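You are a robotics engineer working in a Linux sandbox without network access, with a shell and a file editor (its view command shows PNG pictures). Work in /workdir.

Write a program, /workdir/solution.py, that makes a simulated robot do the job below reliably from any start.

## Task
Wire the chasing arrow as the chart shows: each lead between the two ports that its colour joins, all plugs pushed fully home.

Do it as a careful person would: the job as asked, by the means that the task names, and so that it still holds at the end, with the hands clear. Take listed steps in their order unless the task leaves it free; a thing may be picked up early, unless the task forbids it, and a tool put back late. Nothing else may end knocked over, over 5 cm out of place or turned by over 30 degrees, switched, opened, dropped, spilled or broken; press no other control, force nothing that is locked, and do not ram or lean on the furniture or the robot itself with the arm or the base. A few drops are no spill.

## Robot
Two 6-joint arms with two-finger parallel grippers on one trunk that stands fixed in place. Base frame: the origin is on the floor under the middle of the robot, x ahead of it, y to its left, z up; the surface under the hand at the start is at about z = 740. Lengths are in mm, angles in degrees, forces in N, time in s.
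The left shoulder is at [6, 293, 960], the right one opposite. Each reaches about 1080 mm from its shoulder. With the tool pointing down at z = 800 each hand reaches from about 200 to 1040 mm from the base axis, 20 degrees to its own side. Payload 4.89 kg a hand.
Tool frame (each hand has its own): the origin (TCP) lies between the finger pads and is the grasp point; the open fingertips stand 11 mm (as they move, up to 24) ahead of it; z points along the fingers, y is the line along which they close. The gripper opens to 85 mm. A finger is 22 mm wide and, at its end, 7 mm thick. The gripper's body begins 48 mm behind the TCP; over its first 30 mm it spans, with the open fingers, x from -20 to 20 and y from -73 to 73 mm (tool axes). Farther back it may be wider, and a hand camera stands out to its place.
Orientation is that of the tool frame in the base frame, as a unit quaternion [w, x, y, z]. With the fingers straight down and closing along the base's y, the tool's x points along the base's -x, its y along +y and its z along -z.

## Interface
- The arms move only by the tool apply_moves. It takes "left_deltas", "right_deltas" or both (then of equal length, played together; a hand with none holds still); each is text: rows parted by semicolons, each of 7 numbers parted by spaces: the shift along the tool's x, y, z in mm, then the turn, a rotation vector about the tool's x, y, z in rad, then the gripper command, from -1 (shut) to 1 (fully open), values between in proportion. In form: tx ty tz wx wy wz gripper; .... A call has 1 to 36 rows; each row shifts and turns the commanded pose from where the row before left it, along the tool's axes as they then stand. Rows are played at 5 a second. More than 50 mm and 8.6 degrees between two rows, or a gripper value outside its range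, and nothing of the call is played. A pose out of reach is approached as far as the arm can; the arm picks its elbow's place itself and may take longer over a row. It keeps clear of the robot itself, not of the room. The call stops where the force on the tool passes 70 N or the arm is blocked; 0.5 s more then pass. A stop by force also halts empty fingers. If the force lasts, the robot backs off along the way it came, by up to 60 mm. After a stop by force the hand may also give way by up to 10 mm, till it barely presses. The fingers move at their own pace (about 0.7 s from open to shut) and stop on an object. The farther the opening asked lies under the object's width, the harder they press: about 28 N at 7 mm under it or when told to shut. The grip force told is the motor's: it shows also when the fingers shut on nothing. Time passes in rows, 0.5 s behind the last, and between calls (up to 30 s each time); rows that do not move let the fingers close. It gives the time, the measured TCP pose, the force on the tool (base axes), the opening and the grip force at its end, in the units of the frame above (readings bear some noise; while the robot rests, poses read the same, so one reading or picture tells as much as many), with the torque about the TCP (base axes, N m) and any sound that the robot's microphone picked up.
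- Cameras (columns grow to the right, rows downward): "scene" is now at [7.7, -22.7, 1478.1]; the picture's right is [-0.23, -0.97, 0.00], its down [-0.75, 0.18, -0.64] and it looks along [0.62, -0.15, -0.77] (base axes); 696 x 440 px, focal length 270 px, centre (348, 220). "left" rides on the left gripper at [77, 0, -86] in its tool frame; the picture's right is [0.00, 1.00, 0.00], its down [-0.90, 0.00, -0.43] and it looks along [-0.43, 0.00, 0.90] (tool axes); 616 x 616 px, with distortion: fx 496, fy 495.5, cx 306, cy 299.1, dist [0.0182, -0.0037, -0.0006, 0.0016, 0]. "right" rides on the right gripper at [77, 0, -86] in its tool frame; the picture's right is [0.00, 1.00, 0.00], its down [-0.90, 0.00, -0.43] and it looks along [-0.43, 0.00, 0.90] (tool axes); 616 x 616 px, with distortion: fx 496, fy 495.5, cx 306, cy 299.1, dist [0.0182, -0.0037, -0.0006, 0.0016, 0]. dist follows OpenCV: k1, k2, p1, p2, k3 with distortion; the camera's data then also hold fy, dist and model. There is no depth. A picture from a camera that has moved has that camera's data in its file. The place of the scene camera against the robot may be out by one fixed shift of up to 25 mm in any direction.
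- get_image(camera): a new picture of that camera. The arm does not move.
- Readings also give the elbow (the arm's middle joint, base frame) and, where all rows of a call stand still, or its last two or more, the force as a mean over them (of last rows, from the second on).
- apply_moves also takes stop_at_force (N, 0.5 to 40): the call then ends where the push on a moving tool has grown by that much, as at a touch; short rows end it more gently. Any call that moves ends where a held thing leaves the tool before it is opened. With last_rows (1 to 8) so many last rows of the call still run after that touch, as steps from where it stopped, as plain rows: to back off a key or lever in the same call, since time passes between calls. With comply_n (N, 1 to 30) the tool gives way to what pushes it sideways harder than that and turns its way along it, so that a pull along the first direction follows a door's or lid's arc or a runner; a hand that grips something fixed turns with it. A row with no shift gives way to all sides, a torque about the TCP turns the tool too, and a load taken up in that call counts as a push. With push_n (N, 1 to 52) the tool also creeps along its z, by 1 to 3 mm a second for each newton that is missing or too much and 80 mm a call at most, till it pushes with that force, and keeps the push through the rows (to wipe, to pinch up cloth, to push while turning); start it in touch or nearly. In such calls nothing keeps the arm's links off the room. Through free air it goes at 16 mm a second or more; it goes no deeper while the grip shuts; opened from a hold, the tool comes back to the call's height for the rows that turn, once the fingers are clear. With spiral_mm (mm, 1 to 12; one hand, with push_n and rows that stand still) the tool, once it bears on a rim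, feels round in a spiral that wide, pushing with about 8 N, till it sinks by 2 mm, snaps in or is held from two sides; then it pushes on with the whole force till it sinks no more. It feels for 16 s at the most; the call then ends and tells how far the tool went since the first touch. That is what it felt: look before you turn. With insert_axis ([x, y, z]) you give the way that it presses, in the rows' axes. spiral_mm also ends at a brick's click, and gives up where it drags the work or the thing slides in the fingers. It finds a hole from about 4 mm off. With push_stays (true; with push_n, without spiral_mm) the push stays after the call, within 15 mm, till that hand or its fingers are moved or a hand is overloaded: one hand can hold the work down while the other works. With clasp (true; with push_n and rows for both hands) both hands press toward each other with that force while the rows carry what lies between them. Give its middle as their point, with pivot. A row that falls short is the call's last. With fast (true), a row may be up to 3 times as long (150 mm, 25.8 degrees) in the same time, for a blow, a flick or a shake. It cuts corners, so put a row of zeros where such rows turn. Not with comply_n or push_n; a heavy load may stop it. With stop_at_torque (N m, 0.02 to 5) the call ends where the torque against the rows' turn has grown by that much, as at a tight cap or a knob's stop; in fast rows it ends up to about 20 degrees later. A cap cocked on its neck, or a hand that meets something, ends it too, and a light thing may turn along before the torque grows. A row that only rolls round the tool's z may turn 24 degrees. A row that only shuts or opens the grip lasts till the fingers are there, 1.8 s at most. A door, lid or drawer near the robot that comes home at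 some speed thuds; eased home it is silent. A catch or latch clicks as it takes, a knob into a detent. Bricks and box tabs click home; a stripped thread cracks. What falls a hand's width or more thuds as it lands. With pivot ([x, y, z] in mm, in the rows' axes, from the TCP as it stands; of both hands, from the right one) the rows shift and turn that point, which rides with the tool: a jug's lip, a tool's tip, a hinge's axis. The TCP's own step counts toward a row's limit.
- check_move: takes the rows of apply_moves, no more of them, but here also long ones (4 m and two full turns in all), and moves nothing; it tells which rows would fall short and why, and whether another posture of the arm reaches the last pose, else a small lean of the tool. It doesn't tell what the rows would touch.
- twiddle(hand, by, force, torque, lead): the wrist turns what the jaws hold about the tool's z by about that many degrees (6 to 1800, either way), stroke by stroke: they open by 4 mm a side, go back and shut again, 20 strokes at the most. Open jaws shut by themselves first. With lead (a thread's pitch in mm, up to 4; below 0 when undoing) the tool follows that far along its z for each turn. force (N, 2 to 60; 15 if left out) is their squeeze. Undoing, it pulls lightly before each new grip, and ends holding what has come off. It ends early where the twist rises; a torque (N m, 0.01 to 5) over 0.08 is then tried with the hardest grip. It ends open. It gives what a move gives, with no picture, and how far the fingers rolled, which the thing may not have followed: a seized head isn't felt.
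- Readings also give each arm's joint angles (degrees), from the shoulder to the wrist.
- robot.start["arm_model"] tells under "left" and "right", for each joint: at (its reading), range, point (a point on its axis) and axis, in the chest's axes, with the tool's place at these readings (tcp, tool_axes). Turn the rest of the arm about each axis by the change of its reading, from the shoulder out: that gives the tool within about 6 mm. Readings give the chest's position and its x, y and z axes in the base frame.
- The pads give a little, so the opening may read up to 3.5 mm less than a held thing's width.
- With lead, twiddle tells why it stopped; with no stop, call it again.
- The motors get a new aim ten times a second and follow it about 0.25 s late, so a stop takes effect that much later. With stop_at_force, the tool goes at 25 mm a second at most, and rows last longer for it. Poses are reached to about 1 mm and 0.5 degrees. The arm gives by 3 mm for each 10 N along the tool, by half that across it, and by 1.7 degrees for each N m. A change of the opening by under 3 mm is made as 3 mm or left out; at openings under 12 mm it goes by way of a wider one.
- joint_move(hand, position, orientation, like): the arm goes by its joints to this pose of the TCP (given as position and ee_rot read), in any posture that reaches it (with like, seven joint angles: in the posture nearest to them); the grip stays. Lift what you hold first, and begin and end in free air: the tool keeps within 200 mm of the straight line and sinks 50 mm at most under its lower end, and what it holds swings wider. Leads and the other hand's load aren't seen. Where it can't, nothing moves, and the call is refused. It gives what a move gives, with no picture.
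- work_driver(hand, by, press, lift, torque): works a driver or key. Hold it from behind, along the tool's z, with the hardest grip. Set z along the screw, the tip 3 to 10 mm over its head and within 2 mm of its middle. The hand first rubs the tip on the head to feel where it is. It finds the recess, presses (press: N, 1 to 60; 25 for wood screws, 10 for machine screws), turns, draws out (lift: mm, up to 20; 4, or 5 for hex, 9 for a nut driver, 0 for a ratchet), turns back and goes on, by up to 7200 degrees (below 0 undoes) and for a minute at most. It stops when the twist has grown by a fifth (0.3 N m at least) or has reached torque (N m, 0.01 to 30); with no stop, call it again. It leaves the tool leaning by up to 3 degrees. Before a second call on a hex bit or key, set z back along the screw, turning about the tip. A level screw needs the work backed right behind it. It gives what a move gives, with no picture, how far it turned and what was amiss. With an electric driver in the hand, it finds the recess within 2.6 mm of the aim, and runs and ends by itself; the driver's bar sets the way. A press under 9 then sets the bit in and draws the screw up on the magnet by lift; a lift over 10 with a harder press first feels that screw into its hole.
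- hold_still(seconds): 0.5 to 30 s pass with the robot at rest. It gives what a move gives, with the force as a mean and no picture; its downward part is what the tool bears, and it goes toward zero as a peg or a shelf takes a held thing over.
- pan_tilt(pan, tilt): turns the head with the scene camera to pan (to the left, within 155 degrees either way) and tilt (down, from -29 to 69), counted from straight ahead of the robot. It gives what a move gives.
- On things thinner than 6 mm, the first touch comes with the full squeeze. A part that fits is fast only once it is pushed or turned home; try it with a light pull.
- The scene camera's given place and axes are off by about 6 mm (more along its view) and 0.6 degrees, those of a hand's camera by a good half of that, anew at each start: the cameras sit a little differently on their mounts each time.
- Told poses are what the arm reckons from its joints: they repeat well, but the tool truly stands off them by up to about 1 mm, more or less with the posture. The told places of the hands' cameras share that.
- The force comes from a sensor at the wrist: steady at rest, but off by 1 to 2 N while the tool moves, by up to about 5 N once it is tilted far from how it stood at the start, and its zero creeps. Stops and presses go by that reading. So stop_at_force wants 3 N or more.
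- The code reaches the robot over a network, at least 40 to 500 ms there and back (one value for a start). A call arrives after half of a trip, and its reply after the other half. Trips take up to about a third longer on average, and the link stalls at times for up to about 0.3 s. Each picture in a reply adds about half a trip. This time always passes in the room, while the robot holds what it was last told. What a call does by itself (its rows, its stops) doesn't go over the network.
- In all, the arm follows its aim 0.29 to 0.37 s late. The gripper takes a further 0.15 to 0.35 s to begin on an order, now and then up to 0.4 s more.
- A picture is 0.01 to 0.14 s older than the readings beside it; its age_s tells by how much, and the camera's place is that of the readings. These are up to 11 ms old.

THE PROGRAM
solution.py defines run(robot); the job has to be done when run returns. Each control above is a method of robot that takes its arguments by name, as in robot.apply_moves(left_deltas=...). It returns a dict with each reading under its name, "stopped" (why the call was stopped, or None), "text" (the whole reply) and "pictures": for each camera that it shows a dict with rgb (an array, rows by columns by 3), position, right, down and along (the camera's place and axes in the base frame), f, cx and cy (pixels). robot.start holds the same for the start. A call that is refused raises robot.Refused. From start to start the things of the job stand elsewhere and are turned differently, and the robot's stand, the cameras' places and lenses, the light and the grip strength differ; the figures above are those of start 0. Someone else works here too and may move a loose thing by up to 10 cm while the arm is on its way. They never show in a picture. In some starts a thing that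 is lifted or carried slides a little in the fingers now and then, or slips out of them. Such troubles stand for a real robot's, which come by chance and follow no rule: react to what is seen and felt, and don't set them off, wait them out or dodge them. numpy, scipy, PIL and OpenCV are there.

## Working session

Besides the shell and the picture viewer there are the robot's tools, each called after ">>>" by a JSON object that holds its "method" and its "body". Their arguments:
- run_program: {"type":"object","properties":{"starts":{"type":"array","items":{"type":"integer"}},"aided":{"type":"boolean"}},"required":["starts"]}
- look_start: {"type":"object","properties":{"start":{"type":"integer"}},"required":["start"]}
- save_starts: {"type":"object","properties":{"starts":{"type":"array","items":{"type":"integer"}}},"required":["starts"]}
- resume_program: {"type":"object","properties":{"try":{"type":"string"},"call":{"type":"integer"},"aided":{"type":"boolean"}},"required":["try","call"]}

Start 0 reads:
clock: 0.0
left_position: [555.9, 64.7, 1074.3]
left_ee_rot: [-0.001, 0.001, 1.0, 0.0]
left_force: [0.0, 0.0, 0.0]
left_wrist_torque: [0.0, 0.0, 0.0]
left_finger_gap: 85.1
left_gripper_force: 0.0
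left_joint angles: [22.9, 14.6, 0.0, 83.4, 97.9, 90.0, 22.8]
left_elbow: [156.1, 372.0, 1371.0]
right_position: [487.3, -420.6, 1001.3]
right_ee_rot: [0.0, 0.0, 1.0, 0.001]
right_force: [0.0, 0.0, 0.0]
right_wrist_torque: [0.0, 0.0, 0.0]
right_finger_gap: 85.1
right_gripper_force: 0.0
right_joint angles: [-18.4, -8.3, 0.0, 118.8, 110.4, 89.9, -18.4]
right_elbow: [4.2, -393.9, 1381.0]
chest position: [-0.1, -0.2, 960.3]
chest axes: [[1.0, 0.0004, 0.0], [-0.0004, 1.0, 0.0], [0.0, 0.0, 1.0]]
head pan, tilt: [-13.6, 50.3]
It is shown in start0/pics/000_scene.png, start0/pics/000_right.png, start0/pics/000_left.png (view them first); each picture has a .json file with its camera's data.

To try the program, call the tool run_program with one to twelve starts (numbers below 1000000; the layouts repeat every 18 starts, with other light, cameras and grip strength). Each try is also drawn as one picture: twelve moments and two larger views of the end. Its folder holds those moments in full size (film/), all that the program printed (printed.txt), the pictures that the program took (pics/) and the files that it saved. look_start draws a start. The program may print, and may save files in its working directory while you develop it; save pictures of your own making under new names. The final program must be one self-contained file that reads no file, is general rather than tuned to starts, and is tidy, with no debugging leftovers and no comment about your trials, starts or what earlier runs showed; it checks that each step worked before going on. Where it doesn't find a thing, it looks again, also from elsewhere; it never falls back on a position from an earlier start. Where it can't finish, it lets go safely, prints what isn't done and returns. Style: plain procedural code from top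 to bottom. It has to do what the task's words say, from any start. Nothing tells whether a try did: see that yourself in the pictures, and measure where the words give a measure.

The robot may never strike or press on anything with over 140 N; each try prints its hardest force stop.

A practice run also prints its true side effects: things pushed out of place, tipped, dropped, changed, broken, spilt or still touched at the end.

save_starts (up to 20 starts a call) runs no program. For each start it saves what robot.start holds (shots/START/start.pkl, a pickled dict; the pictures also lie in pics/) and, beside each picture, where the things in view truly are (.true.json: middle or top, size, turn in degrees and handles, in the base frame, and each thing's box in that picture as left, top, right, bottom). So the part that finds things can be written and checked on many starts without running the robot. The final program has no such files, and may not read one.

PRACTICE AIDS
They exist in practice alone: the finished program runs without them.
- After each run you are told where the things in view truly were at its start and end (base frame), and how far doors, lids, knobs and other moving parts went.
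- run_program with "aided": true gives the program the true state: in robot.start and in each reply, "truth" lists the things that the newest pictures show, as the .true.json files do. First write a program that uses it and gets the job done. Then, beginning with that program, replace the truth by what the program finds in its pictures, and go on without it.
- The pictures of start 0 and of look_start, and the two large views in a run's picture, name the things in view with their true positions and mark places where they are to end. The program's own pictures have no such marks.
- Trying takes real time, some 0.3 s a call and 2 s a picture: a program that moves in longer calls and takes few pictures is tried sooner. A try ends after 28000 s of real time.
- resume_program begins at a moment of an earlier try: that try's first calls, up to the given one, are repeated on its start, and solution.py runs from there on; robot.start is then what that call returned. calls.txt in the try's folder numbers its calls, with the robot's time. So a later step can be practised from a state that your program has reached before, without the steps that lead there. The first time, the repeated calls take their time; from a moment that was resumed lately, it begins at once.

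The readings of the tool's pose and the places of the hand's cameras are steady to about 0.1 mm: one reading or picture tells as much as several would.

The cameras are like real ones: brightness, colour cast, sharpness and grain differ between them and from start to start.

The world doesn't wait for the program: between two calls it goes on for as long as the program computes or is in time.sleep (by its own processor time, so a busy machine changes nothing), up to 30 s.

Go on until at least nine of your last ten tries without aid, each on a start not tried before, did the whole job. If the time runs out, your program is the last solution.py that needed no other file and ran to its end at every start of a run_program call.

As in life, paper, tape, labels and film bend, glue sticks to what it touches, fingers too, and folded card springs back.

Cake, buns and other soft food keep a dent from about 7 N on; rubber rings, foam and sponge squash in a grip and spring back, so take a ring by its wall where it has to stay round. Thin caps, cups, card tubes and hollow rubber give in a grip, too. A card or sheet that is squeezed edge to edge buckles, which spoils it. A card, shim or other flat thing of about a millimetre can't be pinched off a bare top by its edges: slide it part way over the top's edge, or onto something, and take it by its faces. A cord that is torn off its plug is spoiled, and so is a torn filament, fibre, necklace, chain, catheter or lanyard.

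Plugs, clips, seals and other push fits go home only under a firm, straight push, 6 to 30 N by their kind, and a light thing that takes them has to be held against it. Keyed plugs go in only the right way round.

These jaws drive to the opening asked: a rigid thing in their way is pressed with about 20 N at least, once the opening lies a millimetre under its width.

```bash
cd /workdir; ls -laR . | head -50; cat start0/pics/*.json; nproc; free -g; python3 -c "import cv2, scipy, numpy; print(cv2.__version__, scipy.__version__, numpy.__version__)"
```

```text
.:
total 16
drwxr-xr-x  4 agent agent 4096 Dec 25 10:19 .
drwxr-xr-x 22 root  root  4096 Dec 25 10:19 ..
drwxr-xr-x  2 agent agent 4096 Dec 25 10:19 pics
drwxr-xr-x  3 agent agent 4096 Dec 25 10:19 start0

./pics:
total 8
drwxr-xr-x 2 agent agent 4096 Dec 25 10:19 .
drwxr-xr-x 4 agent agent 4096 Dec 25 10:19 ..

./start0:
total 12
drwxr-xr-x 3 agent agent 4096 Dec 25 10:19 .
drwxr-xr-x 4 agent agent 4096 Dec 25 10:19 ..
drwxr-xr-x 2 agent agent 4096 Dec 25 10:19 pics

./start0/pics:
total 1300
drwxr-xr-x 2 agent agent   4096 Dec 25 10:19 .
drwxr-xr-x 3 agent agent   4096 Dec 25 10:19 ..
-rw-r--r-- 1 agent agent    268 Jan  1  1970 000_left.json
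-rw-r--r-- 1 agent agent 432305 Jan  1  1970 000_left.png
-rw-r--r-- 1 agent agent    274 Jan  1  1970 000_right.json
-rw-r--r-- 1 agent agent 373636 Jan  1  1970 000_right.png
-rw-r--r-- 1 agent agent    193 Jan  1  1970 000_scene.json
-rw-r--r-- 1 agent agent 499292 Jan  1  1970 000_scene.png
{"position": [479.2, 65.1, 1160.4], "right": [0.0015, 1.0, 0.0009], "down": [0.9038, -0.0017, 0.428], "along": [0.428, 0.0002, -0.9038], "f": 496.0, "cx": 306.0, "cy": 299.1, "fy": 495.5, "dist": [0.0182, -0.0037, -0.0006, 0.0016, 0], "model": "radial", "age_s": 0.05}{"position": [410.6, -421.2, 1088.0], "right": [-0.0006, 1.0, 0.0028], "down": [0.9032, -0.0006, 0.4292], "along": [0.4292, 0.0028, -0.9032], "f": 496.0, "cx": 306.0, "cy": 299.1, "fy": 495.5, "dist": [0.0182, -0.0037, -0.0006, 0.0016, 0], "model": "radial", "age_s": 0.051}{"position": [7.7, -22.7, 1478.1], "right": [-0.2347, -0.9721, 0.0], "down": [-0.7474, 0.1804, -0.6394], "along": [0.6215, -0.15, -0.7689], "f": 270.0, "cx": 348.0, "cy": 220.0, "age_s": 0.024}2
               total        used        free      shared  buff/cache   available
Mem:               3           0           3           0           0           3
Swap:              0           0           0
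4.12.0 1.16.1 2.3.5
```

View /workdir/start0/pics/000_scene.png

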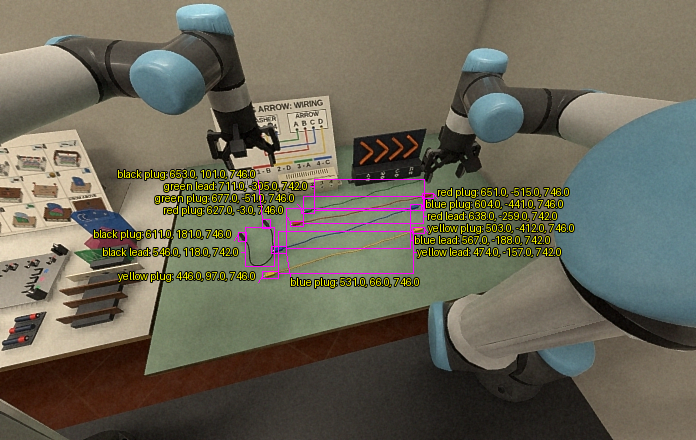

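View /workdir/start0/pics/000_right.png

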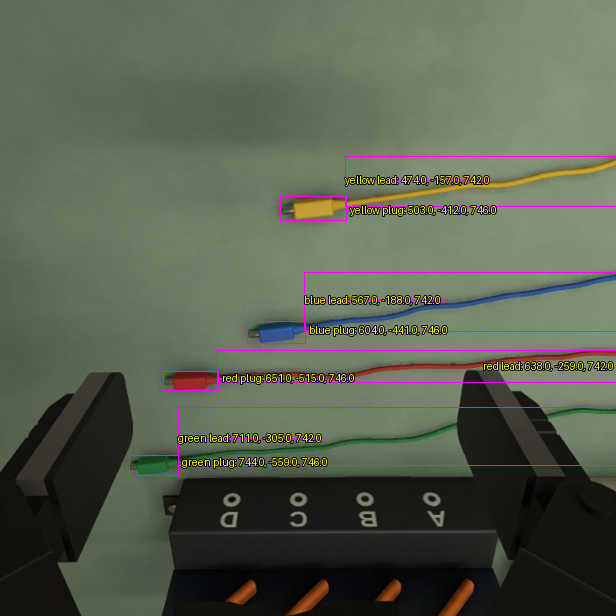

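View /workdir/start0/pics/000_left.png

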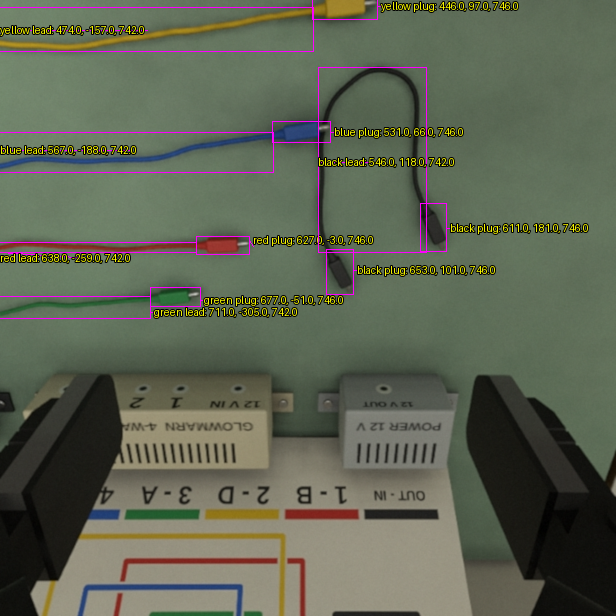

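>>> {"method": "save_starts", "body": {"starts": [0,1,2,3,4,5,6,7,8,9,10,11,12,13,14,15,16,17]}}

```text
shots/0: start.pkl, pics/000_scene.true.json, pics/000_right.true.json, pics/000_left.true.json
shots/1: start.pkl, pics/000_scene.true.json, pics/000_right.true.json, pics/000_left.true.json
shots/2: start.pkl, pics/000_scene.true.json, pics/000_right.true.json, pics/000_left.true.json
shots/3: start.pkl, pics/000_scene.true.json, pics/000_right.true.json, pics/000_left.true.json
shots/4: start.pkl, pics/000_scene.true.json, pics/000_right.true.json, pics/000_left.true.json
shots/5: start.pkl, pics/000_scene.true.json, pics/000_right.true.json, pics/000_left.true.json
shots/6: start.pkl, pics/000_scene.true.json, pics/000_right.true.json, pics/000_left.true.json
shots/7: start.pkl, pics/000_scene.true.json, pics/000_right.true.json, pics/000_left.true.json
shots/8: start.pkl, pics/000_scene.true.json, pics/000_right.true.json, pics/000_left.true.json
shots/9: start.pkl, pics/000_scene.true.json, pics/000_right.true.json, pics/000_left.true.json
shots/10: start.pkl, pics/000_scene.true.json, pics/000_right.true.json, pics/000_left.true.json
shots/11: start.pkl, pics/000_scene.true.json, pics/000_right.true.json, pics/000_left.true.json
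shots/12: start.pkl, pics/000_scene.true.json, pics/000_right.true.json, pics/000_left.true.json
shots/13: start.pkl, pics/000_scene.true.json, pics/000_right.true.json, pics/000_left.true.json
shots/14: start.pkl, pics/000_scene.true.json, pics/000_right.true.json, pics/000_left.true.json
shots/15: start.pkl, pics/000_scene.true.json, pics/000_right.true.json, pics/000_left.true.json
shots/16: start.pkl, pics/000_scene.true.json, pics/000_right.true.json, pics/000_left.true.json
shots/17: start.pkl, pics/000_scene.true.json, pics/000_right.true.json, pics/000_left.true.json
```

>>> {"method": "look_start", "body": {"start": 1}}

```text
clock: 0.0
left_position: [622.0, 201.5, 1062.8]
left_ee_rot: [0.0, 0.0, 1.0, 0.0]
left_force: [0.0, 0.0, 0.0]
left_wrist_torque: [0.0, 0.0, 0.0]
left_finger_gap: 85.1
left_gripper_force: 0.0
left_joint angles: [8.4, 13.8, 0.0, 86.1, 100.0, 90.0, 8.4]
left_elbow: [159.8, 397.9, 1373.0]
right_position: [699.0, -368.4, 1031.4]
right_ee_rot: [0.0, 0.0, 1.0, 0.0]
right_force: [0.0, 0.0, 0.0]
right_wrist_torque: [0.0, 0.0, 0.0]
right_finger_gap: 85.1
right_gripper_force: 0.0
right_joint angles: [-7.5, 19.9, 0.0, 82.9, 102.8, 90.0, -7.5]
right_elbow: [203.9, -432.0, 1360.1]
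chest position: [-0.0, -0.0, 960.1]
chest axes: [[1.0, 0.0, 0.0], [0.0, 1.0, 0.0], [0.0, 0.0, 1.0]]
head pan, tilt: [-12.0, 52.5]
pictures: runs/002_start1/pics/000_scene.png, runs/002_start1/pics/000_right.png, runs/002_start1/pics/000_left.png
```

```bash
cd /workdir; ls shots/0 shots/0/pics; for c in scene left right; do cat shots/0/pics/000_$c.true.json; echo; done; python3 -c "
import pickle
d=pickle.load(open('shots/0/start.pkl','rb'))
for k,v in d.items():
    if k=='pictures':
        for c,p in v.items(): print(c,{a:(b if a!='rgb' else b.shape) for a,b in p.items()})
    else: print(k,':',v)
"
```

```text
shots/0:
pics
start.pkl

shots/0/pics:
000_left.json
000_left.png
000_left.true.json
000_right.json
000_right.png
000_right.true.json
000_scene.json
000_scene.png
000_scene.true.json
{"time_s": 0.0, "things": [{"name": "yellow lead", "centre": [474.0, -157.0, 742.0], "corners": [[449.0, 76.0, 746.0], [501.0, -391.0, 746.0], [501.0, -391.0, 746.0], [449.0, 76.0, 746.0]], "top_z": 746.0, "box": [278, 231, 413, 273]}, {"name": "yellow plug", "centre": [446.0, 97.0, 746.0], "size": [12.0, 12.0, 46.0], "yaw": 7.0, "tilt": 90, "foot_top_z": [740.0, 752.0], "box": [262, 271, 278, 278]}, {"name": "yellow plug", "centre": [503.0, -412.0, 746.0], "size": [12.0, 12.0, 46.0], "yaw": -174.0, "tilt": 90, "foot_top_z": [740.0, 752.0], "box": [412, 227, 424, 233]}, {"name": "blue lead", "centre": [567.0, -188.0, 742.0], "corners": [[535.0, 45.0, 746.0], [602.0, -420.0, 746.0], [602.0, -420.0, 746.0], [535.0, 45.0, 746.0]], "top_z": 746.0, "box": [286, 208, 410, 248]}, {"name": "blue plug", "centre": [531.0, 66.0, 746.0], "size": [12.0, 12.0, 46.0], "yaw": 9.0, "tilt": 91, "foot_top_z": [740.0, 753.0], "box": [271, 246, 286, 253]}, {"name": "blue plug", "centre": [604.0, -441.0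, 746.0], "size": [12.0, 12.0, 46.0], "yaw": -172.0, "tilt": 90, "foot_top_z": [740.0, 752.0], "box": [410, 204, 421, 210]}, {"name": "red lead", "centre": [638.0, -259.0, 742.0], "corners": [[628.0, -24.0, 746.0], [650.0, -494.0, 746.0], [650.0, -494.0, 746.0], [628.0, -24.0, 746.0]], "top_z": 746.0, "box": [303, 196, 423, 223]}, {"name": "red plug", "centre": [627.0, -3.0, 746.0], "size": [12.0, 12.0, 46.0], "yaw": 3.0, "tilt": 90, "foot_top_z": [740.0, 752.0], "box": [290, 221, 303, 226]}, {"name": "red plug", "centre": [651.0, -515.0, 746.0], "size": [12.0, 12.0, 46.0], "yaw": -178.0, "tilt": 90, "foot_top_z": [740.0, 752.0], "box": [422, 193, 433, 198]}, {"name": "green lead", "centre": [711.0, -305.0, 742.0], "corners": [[680.0, -72.0, 746.0], [741.0, -538.0, 746.0], [741.0, -538.0, 746.0], [680.0, -72.0, 746.0]], "top_z": 746.0, "box": [314, 179, 424, 210]}, {"name": "green plug", "centre": [677.0, -51.0, 746.0], "size": [12.0, 12.0, 46.0], "yaw": 7.0, "tilt": 90, "foot_top_z": [740.0, 752.0], "box": [301, 208, 314, 213]}, {"name": "green plug", "centre": [744.0, -559.0, 746.0], "size": [12.0, 12.0, 46.0], "yaw": -172.0, "tilt": 90, "foot_top_z": [740.0, 752.0]}, {"name": "black lead", "centre": [546.0, 118.0, 742.0], "corners": [[493.0, 147.0, 742.0], [508.0, 92.0, 742.0], [634.0, 91.0, 746.0], [592.0, 171.0, 746.0]], "top_z": 746.0, "box": [245, 227, 274, 266]}, {"name": "black plug", "centre": [611.0, 181.0, 746.0], "size": [12.0, 12.0, 46.0], "yaw": -62.0, "tilt": 90, "foot_top_z": [740.0, 752.0], "box": [238, 232, 246, 241]}, {"name": "black plug", "centre": [653.0, 101.0, 746.0], "size": [12.0, 12.0, 46.0], "yaw": -62.0, "tilt": 90, "foot_top_z": [740.0, 752.0], "box": [262, 219, 270, 228]}]}
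{"time_s": 0.0, "things": [{"name": "yellow lead", "centre": [474.0, -157.0, 742.0], "corners": [[449.0, 76.0, 746.0], [501.0, -391.0, 746.0], [501.0, -391.0, 746.0], [449.0, 76.0, 746.0]], "top_z": 746.0, "box": [-14, 7, 313, 51]}, {"name": "yellow plug", "centre": [446.0, 97.0, 746.0], "size": [12.0, 12.0, 46.0], "yaw": 7.0, "tilt": 90, "foot_top_z": [740.0, 752.0], "box": [312, -6, 377, 19]}, {"name": "yellow plug", "centre": [503.0, -412.0, 746.0], "size": [12.0, 12.0, 46.0], "yaw": -174.0, "tilt": 90, "foot_top_z": [740.0, 752.0]}, {"name": "blue lead", "centre": [567.0, -188.0, 742.0], "corners": [[535.0, 45.0, 746.0], [602.0, -420.0, 746.0], [602.0, -420.0, 746.0], [535.0, 45.0, 746.0]], "top_z": 746.0, "box": [-14, 132, 273, 172]}, {"name": "blue plug", "centre": [531.0, 66.0, 746.0], "size": [12.0, 12.0, 46.0], "yaw": 9.0, "tilt": 91, "foot_top_z": [740.0, 753.0], "box": [272, 121, 330, 142]}, {"name": "blue plug", "centre": [604.0, -441.0, 746.0], "size": [12.0, 12.0, 46.0], "yaw": -172.0, "tilt": 90, "foot_top_z": [740.0, 752.0]}, {"name": "red lead", "centre": [638.0, -259.0, 742.0], "corners": [[628.0, -24.0, 746.0], [650.0, -494.0, 746.0], [650.0, -494.0, 746.0], [628.0, -24.0, 746.0]], "top_z": 746.0, "box": [-13, 242, 196, 252]}, {"name": "red plug", "centre": [627.0, -3.0, 746.0], "size": [12.0, 12.0, 46.0], "yaw": 3.0, "tilt": 90, "foot_top_z": [740.0, 752.0], "box": [196, 236, 249, 254]}, {"name": "red plug", "centre": [651.0, -515.0, 746.0], "size": [12.0, 12.0, 46.0], "yaw": -178.0, "tilt": 90, "foot_top_z": [740.0, 752.0]}, {"name": "green lead", "centre": [711.0, -305.0, 742.0], "corners": [[680.0, -72.0, 746.0], [741.0, -538.0, 746.0], [741.0, -538.0, 746.0], [680.0, -72.0, 746.0]], "top_z": 746.0, "box": [-13, 296, 150, 318]}, {"name": "green plug",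 "centre": [677.0, -51.0, 746.0], "size": [12.0, 12.0, 46.0], "yaw": 7.0, "tilt": 90, "foot_top_z": [740.0, 752.0], "box": [150, 287, 200, 306]}, {"name": "green plug", "centre": [744.0, -559.0, 746.0], "size": [12.0, 12.0, 46.0], "yaw": -172.0, "tilt": 90, "foot_top_z": [740.0, 752.0]}, {"name": "black lead", "centre": [546.0, 118.0, 742.0], "corners": [[493.0, 147.0, 742.0], [508.0, 92.0, 742.0], [634.0, 91.0, 746.0], [592.0, 171.0, 746.0]], "top_z": 746.0, "box": [318, 67, 426, 252]}, {"name": "black plug", "centre": [611.0, 181.0, 746.0], "size": [12.0, 12.0, 46.0], "yaw": -62.0, "tilt": 90, "foot_top_z": [740.0, 752.0], "box": [420, 203, 446, 251]}, {"name": "black plug", "centre": [653.0, 101.0, 746.0], "size": [12.0, 12.0, 46.0], "yaw": -62.0, "tilt": 90, "foot_top_z": [740.0, 752.0], "box": [326, 249, 353, 294]}]}
{"time_s": 0.0, "things": [{"name": "yellow lead", "centre": [474.0, -157.0, 742.0], "corners": [[449.0, 76.0, 746.0], [501.0, -391.0, 746.0], [501.0, -391.0, 746.0], [449.0, 76.0, 746.0]], "top_z": 746.0, "box": [345, 156, 628, 206]}, {"name": "yellow plug", "centre": [446.0, 97.0, 746.0], "size": [12.0, 12.0, 46.0], "yaw": 7.0, "tilt": 90, "foot_top_z": [740.0, 752.0]}, {"name": "yellow plug", "centre": [503.0, -412.0, 746.0], "size": [12.0, 12.0, 46.0], "yaw": -174.0, "tilt": 90, "foot_top_z": [740.0, 752.0], "box": [280, 196, 346, 220]}, {"name": "blue lead", "centre": [567.0, -188.0, 742.0], "corners": [[535.0, 45.0, 746.0], [602.0, -420.0, 746.0], [602.0, -420.0, 746.0], [535.0, 45.0, 746.0]], "top_z": 746.0, "box": [304, 272, 627, 331]}, {"name": "blue plug", "centre": [531.0, 66.0, 746.0], "size": [12.0, 12.0, 46.0], "yaw": 9.0, "tilt": 91, "foot_top_z": [740.0, 753.0]}, {"name": "blue plug", "centre": [604.0, -441.0, 746.0], "size": [12.0, 12.0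, 46.0], "yaw": -172.0, "tilt": 90, "foot_top_z": [740.0, 752.0], "box": [247, 321, 305, 343]}, {"name": "red lead", "centre": [638.0, -259.0, 742.0], "corners": [[628.0, -24.0, 746.0], [650.0, -494.0, 746.0], [650.0, -494.0, 746.0], [628.0, -24.0, 746.0]], "top_z": 746.0, "box": [217, 350, 627, 382]}, {"name": "red plug", "centre": [627.0, -3.0, 746.0], "size": [12.0, 12.0, 46.0], "yaw": 3.0, "tilt": 90, "foot_top_z": [740.0, 752.0]}, {"name": "red plug", "centre": [651.0, -515.0, 746.0], "size": [12.0, 12.0, 46.0], "yaw": -178.0, "tilt": 90, "foot_top_z": [740.0, 752.0], "box": [163, 371, 218, 390]}, {"name": "green lead", "centre": [711.0, -305.0, 742.0], "corners": [[680.0, -72.0, 746.0], [741.0, -538.0, 746.0], [741.0, -538.0, 746.0], [680.0, -72.0, 746.0]], "top_z": 746.0, "box": [178, 407, 627, 465]}, {"name": "green plug", "centre": [677.0, -51.0, 746.0], "size": [12.0, 12.0, 46.0], "yaw": 7.0, "tilt": 90, "foot_top_z": [740.0, 752.0]}, {"name": "green plug", "centre": [744.0, -559.0, 746.0], "size": [12.0, 12.0, 46.0], "yaw": -172.0, "tilt": 90, "foot_top_z": [740.0, 752.0], "box": [129, 455, 178, 475]}, {"name": "black lead", "centre": [546.0, 118.0, 742.0], "corners": [[493.0, 147.0, 742.0], [508.0, 92.0, 742.0], [634.0, 91.0, 746.0], [592.0, 171.0, 746.0]], "top_z": 746.0}, {"name": "black plug", "centre": [611.0, 181.0, 746.0], "size": [12.0, 12.0, 46.0], "yaw": -62.0, "tilt": 90, "foot_top_z": [740.0, 752.0]}, {"name": "black plug", "centre": [653.0, 101.0, 746.0], "size": [12.0, 12.0, 46.0], "yaw": -62.0, "tilt": 90, "foot_top_z": [740.0, 752.0]}]}
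stopped : None
text : clock: 0.0
left_position: [555.9, 64.7, 1074.3]
left_ee_rot: [-0.001, 0.001, 1.0, 0.0]
left_force: [0.0, 0.0, 0.0]
left_wrist_torque: [0.0, 0.0, 0.0]
left_finger_gap: 85.1
left_gripper_force: 0.0
left_joint angles: [22.9, 14.6, 0.0, 83.4, 97.9, 90.0, 22.8]
left_elbow: [156.1, 372.0, 1371.0]
right_position: [487.3, -420.6, 1001.3]
right_ee_rot: [0.0, 0.0, 1.0, 0.001]
right_force: [0.0, 0.0, 0.0]
right_wrist_torque: [0.0, 0.0, 0.0]
right_finger_gap: 85.1
right_gripper_force: 0.0
right_joint angles: [-18.4, -8.3, 0.0, 118.8, 110.4, 89.9, -18.4]
right_elbow: [4.2, -393.9, 1381.0]
chest position: [-0.1, -0.2, 960.3]
chest axes: [[1.0, 0.0004, 0.0], [-0.0004, 1.0, 0.0], [0.0, 0.0, 1.0]]
head pan, tilt: [-13.6, 50.3]
clock : 0.0
left_position : [555.9, 64.7, 1074.3]
left_ee_rot : [-0.001, 0.001, 1.0, 0.0]
left_force : [0.0, 0.0, 0.0]
left_wrist_torque : [0.0, 0.0, 0.0]
left_finger_gap : 85.1
left_gripper_force : 0.0
left_joint angles : [22.9, 14.6, 0.0, 83.4, 97.9, 90.0, 22.8]
left_elbow : [156.1, 372.0, 1371.0]
right_position : [487.3, -420.6, 1001.3]
right_ee_rot : [0.0, 0.0, 1.0, 0.001]
right_force : [0.0, 0.0, 0.0]
right_wrist_torque : [0.0, 0.0, 0.0]
right_finger_gap : 85.1
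right_gripper_force : 0.0
right_joint angles : [-18.4, -8.3, 0.0, 118.8, 110.4, 89.9, -18.4]
right_elbow : [4.2, -393.9, 1381.0]
chest position : [-0.1, -0.2, 960.3]
chest axes : [[1.0, 0.0004, 0.0], [-0.0004, 1.0, 0.0], [0.0, 0.0, 1.0]]
head pan, tilt : [-13.6, 50.3]
scene {'position': array([   7.7,  -22.7, 1478.1]), 'right': array([-0.2347, -0.9721,  0.    ]), 'down': array([-0.7474,  0.1804, -0.6394]), 'along': array([ 0.6215, -0.15  , -0.7689]), 'f': 270.0, 'cx': 348.0, 'cy': 220.0, 'age_s': 0.024, 'rgb': (440, 696, 3)}
right {'position': array([ 410.6, -421.2, 1088. ]), 'right': array([-6.0e-04,  1.0e+00,  2.8e-03]), 'down': array([ 9.032e-01, -6.000e-04,  4.292e-01]), 'along': array([ 0.4292,  0.0028, -0.9032]), 'f': 496.0, 'cx': 306.0, 'cy': 299.1, 'fy': 495.5, 'dist': array([ 0.0182, -0.0037, -0.0006,  0.0016,  0.    ]), 'model': 'radial', 'age_s': 0.051, 'rgb': (616, 616, 3)}
left {'position': array([ 479.2,   65.1, 1160.4]), 'right': array([1.5e-03, 1.0e+00, 9.0e-04]), 'down': array([ 0.9038, -0.0017,  0.428 ]), 'along': array([ 4.280e-01,  2.000e-04, -9.038e-01]), 'f': 496.0, 'cx': 306.0, 'cy': 299.1, 'fy': 495.5, 'dist': array([ 0.0182, -0.0037, -0.0006,  0.0016,  0.    ]), 'model': 'radial', 'age_s': 0.05, 'rgb': (616, 616, 3)}
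arm_model : {'left': {'at': [22.93, 14.64, 0.0, 83.4, 97.94, 89.99, 22.83], 'range': [[-170.0, 170.0], [-95.0, 112.0], [0.0, 0.0], [2.0, 164.0], [-66.0, 273.0], [-170.0, 170.0], [-175.0, 175.0]], 'point': [[60.0, 420.0, 0.0], [6.2, 292.9, 0.0], [6.2, 292.9, 0.0], [156.2, 371.7, 411.2], [513.7, 220.4, 356.3], [464.2, 103.5, 356.3], [556.1, 64.6, 256.2]], 'axis': [[0.0, 0.0, -1.0], [0.3897, 0.921, 0.0], [0.0, 0.0, 0.0], [0.3897, 0.921, 0.0], [-0.3897, -0.921, 0.0], [0.921, -0.3897, -0.0018], [0.0017, -0.0006, 1.0]], 'slides': [False, False, False, False, False, False, False], 'tcp': [555.9, 64.6, 114.1], 'tool_axes': [[-1.0, 0.0018, 0.0017], [0.0018, 1.0, 0.0006], [-0.0017, 0.0006, -1.0]]}, 'right': {'at': [-18.42, -8.32, 0.0, 118.79, 110.43, 89.88, -18.44], 'range': [[-170.0, 170.0], [-95.0, 112.0], [0.0, 0.0], [2.0, 164.0], [-66.0, 273.0], [-170.0, 170.0], [-175.0, 175.0]], 'point': [[60.0, -420.0, 0.0], [103.6, -289.1, 0.0], [103.6, -289.1, 0.0], [3.8, -393.9, 420.5], [352.3, -510.0, 283.4], [392.4, -389.5, 283.4], [487.3, -420.9, 183.4]], 'axis': [[0.0, 0.0, 1.0], [0.316, 0.9488, 0.0], [0.0, 0.0, 0.0], [0.316, 0.9488, 0.0], [-0.316, -0.9488, 0.0], [-0.9488, 0.316, 0.0007], [-0.0001, 0.0021, -1.0]], 'slides': [False, False, False, False, False, False, False], 'tcp': [487.3, -420.6, 41.3], 'tool_axes': [[-1.0, -0.0004, 0.0001], [-0.0004, 1.0, 0.0021], [-0.0001, 0.0021, -1.0]]}}
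```

```bash
cd /workdir; mkdir -p v; python3 -c "
import cv2,numpy as np
for g in range(3):
    ims=[]
    for s in range(g*6,g*6+6):
        im=cv2.imread(f'shots/{s}/pics/000_scene.png')
        cv2.putText(im,str(s),(5,25),0,1,(0,255,255),2)
        ims.append(im)
    cv2.imwrite(f'v/sc{g}.png',np.vstack([np.hstack(ims[i:i+2]) for i in (0,2,4)]))
"
```

```text
(no output)
```

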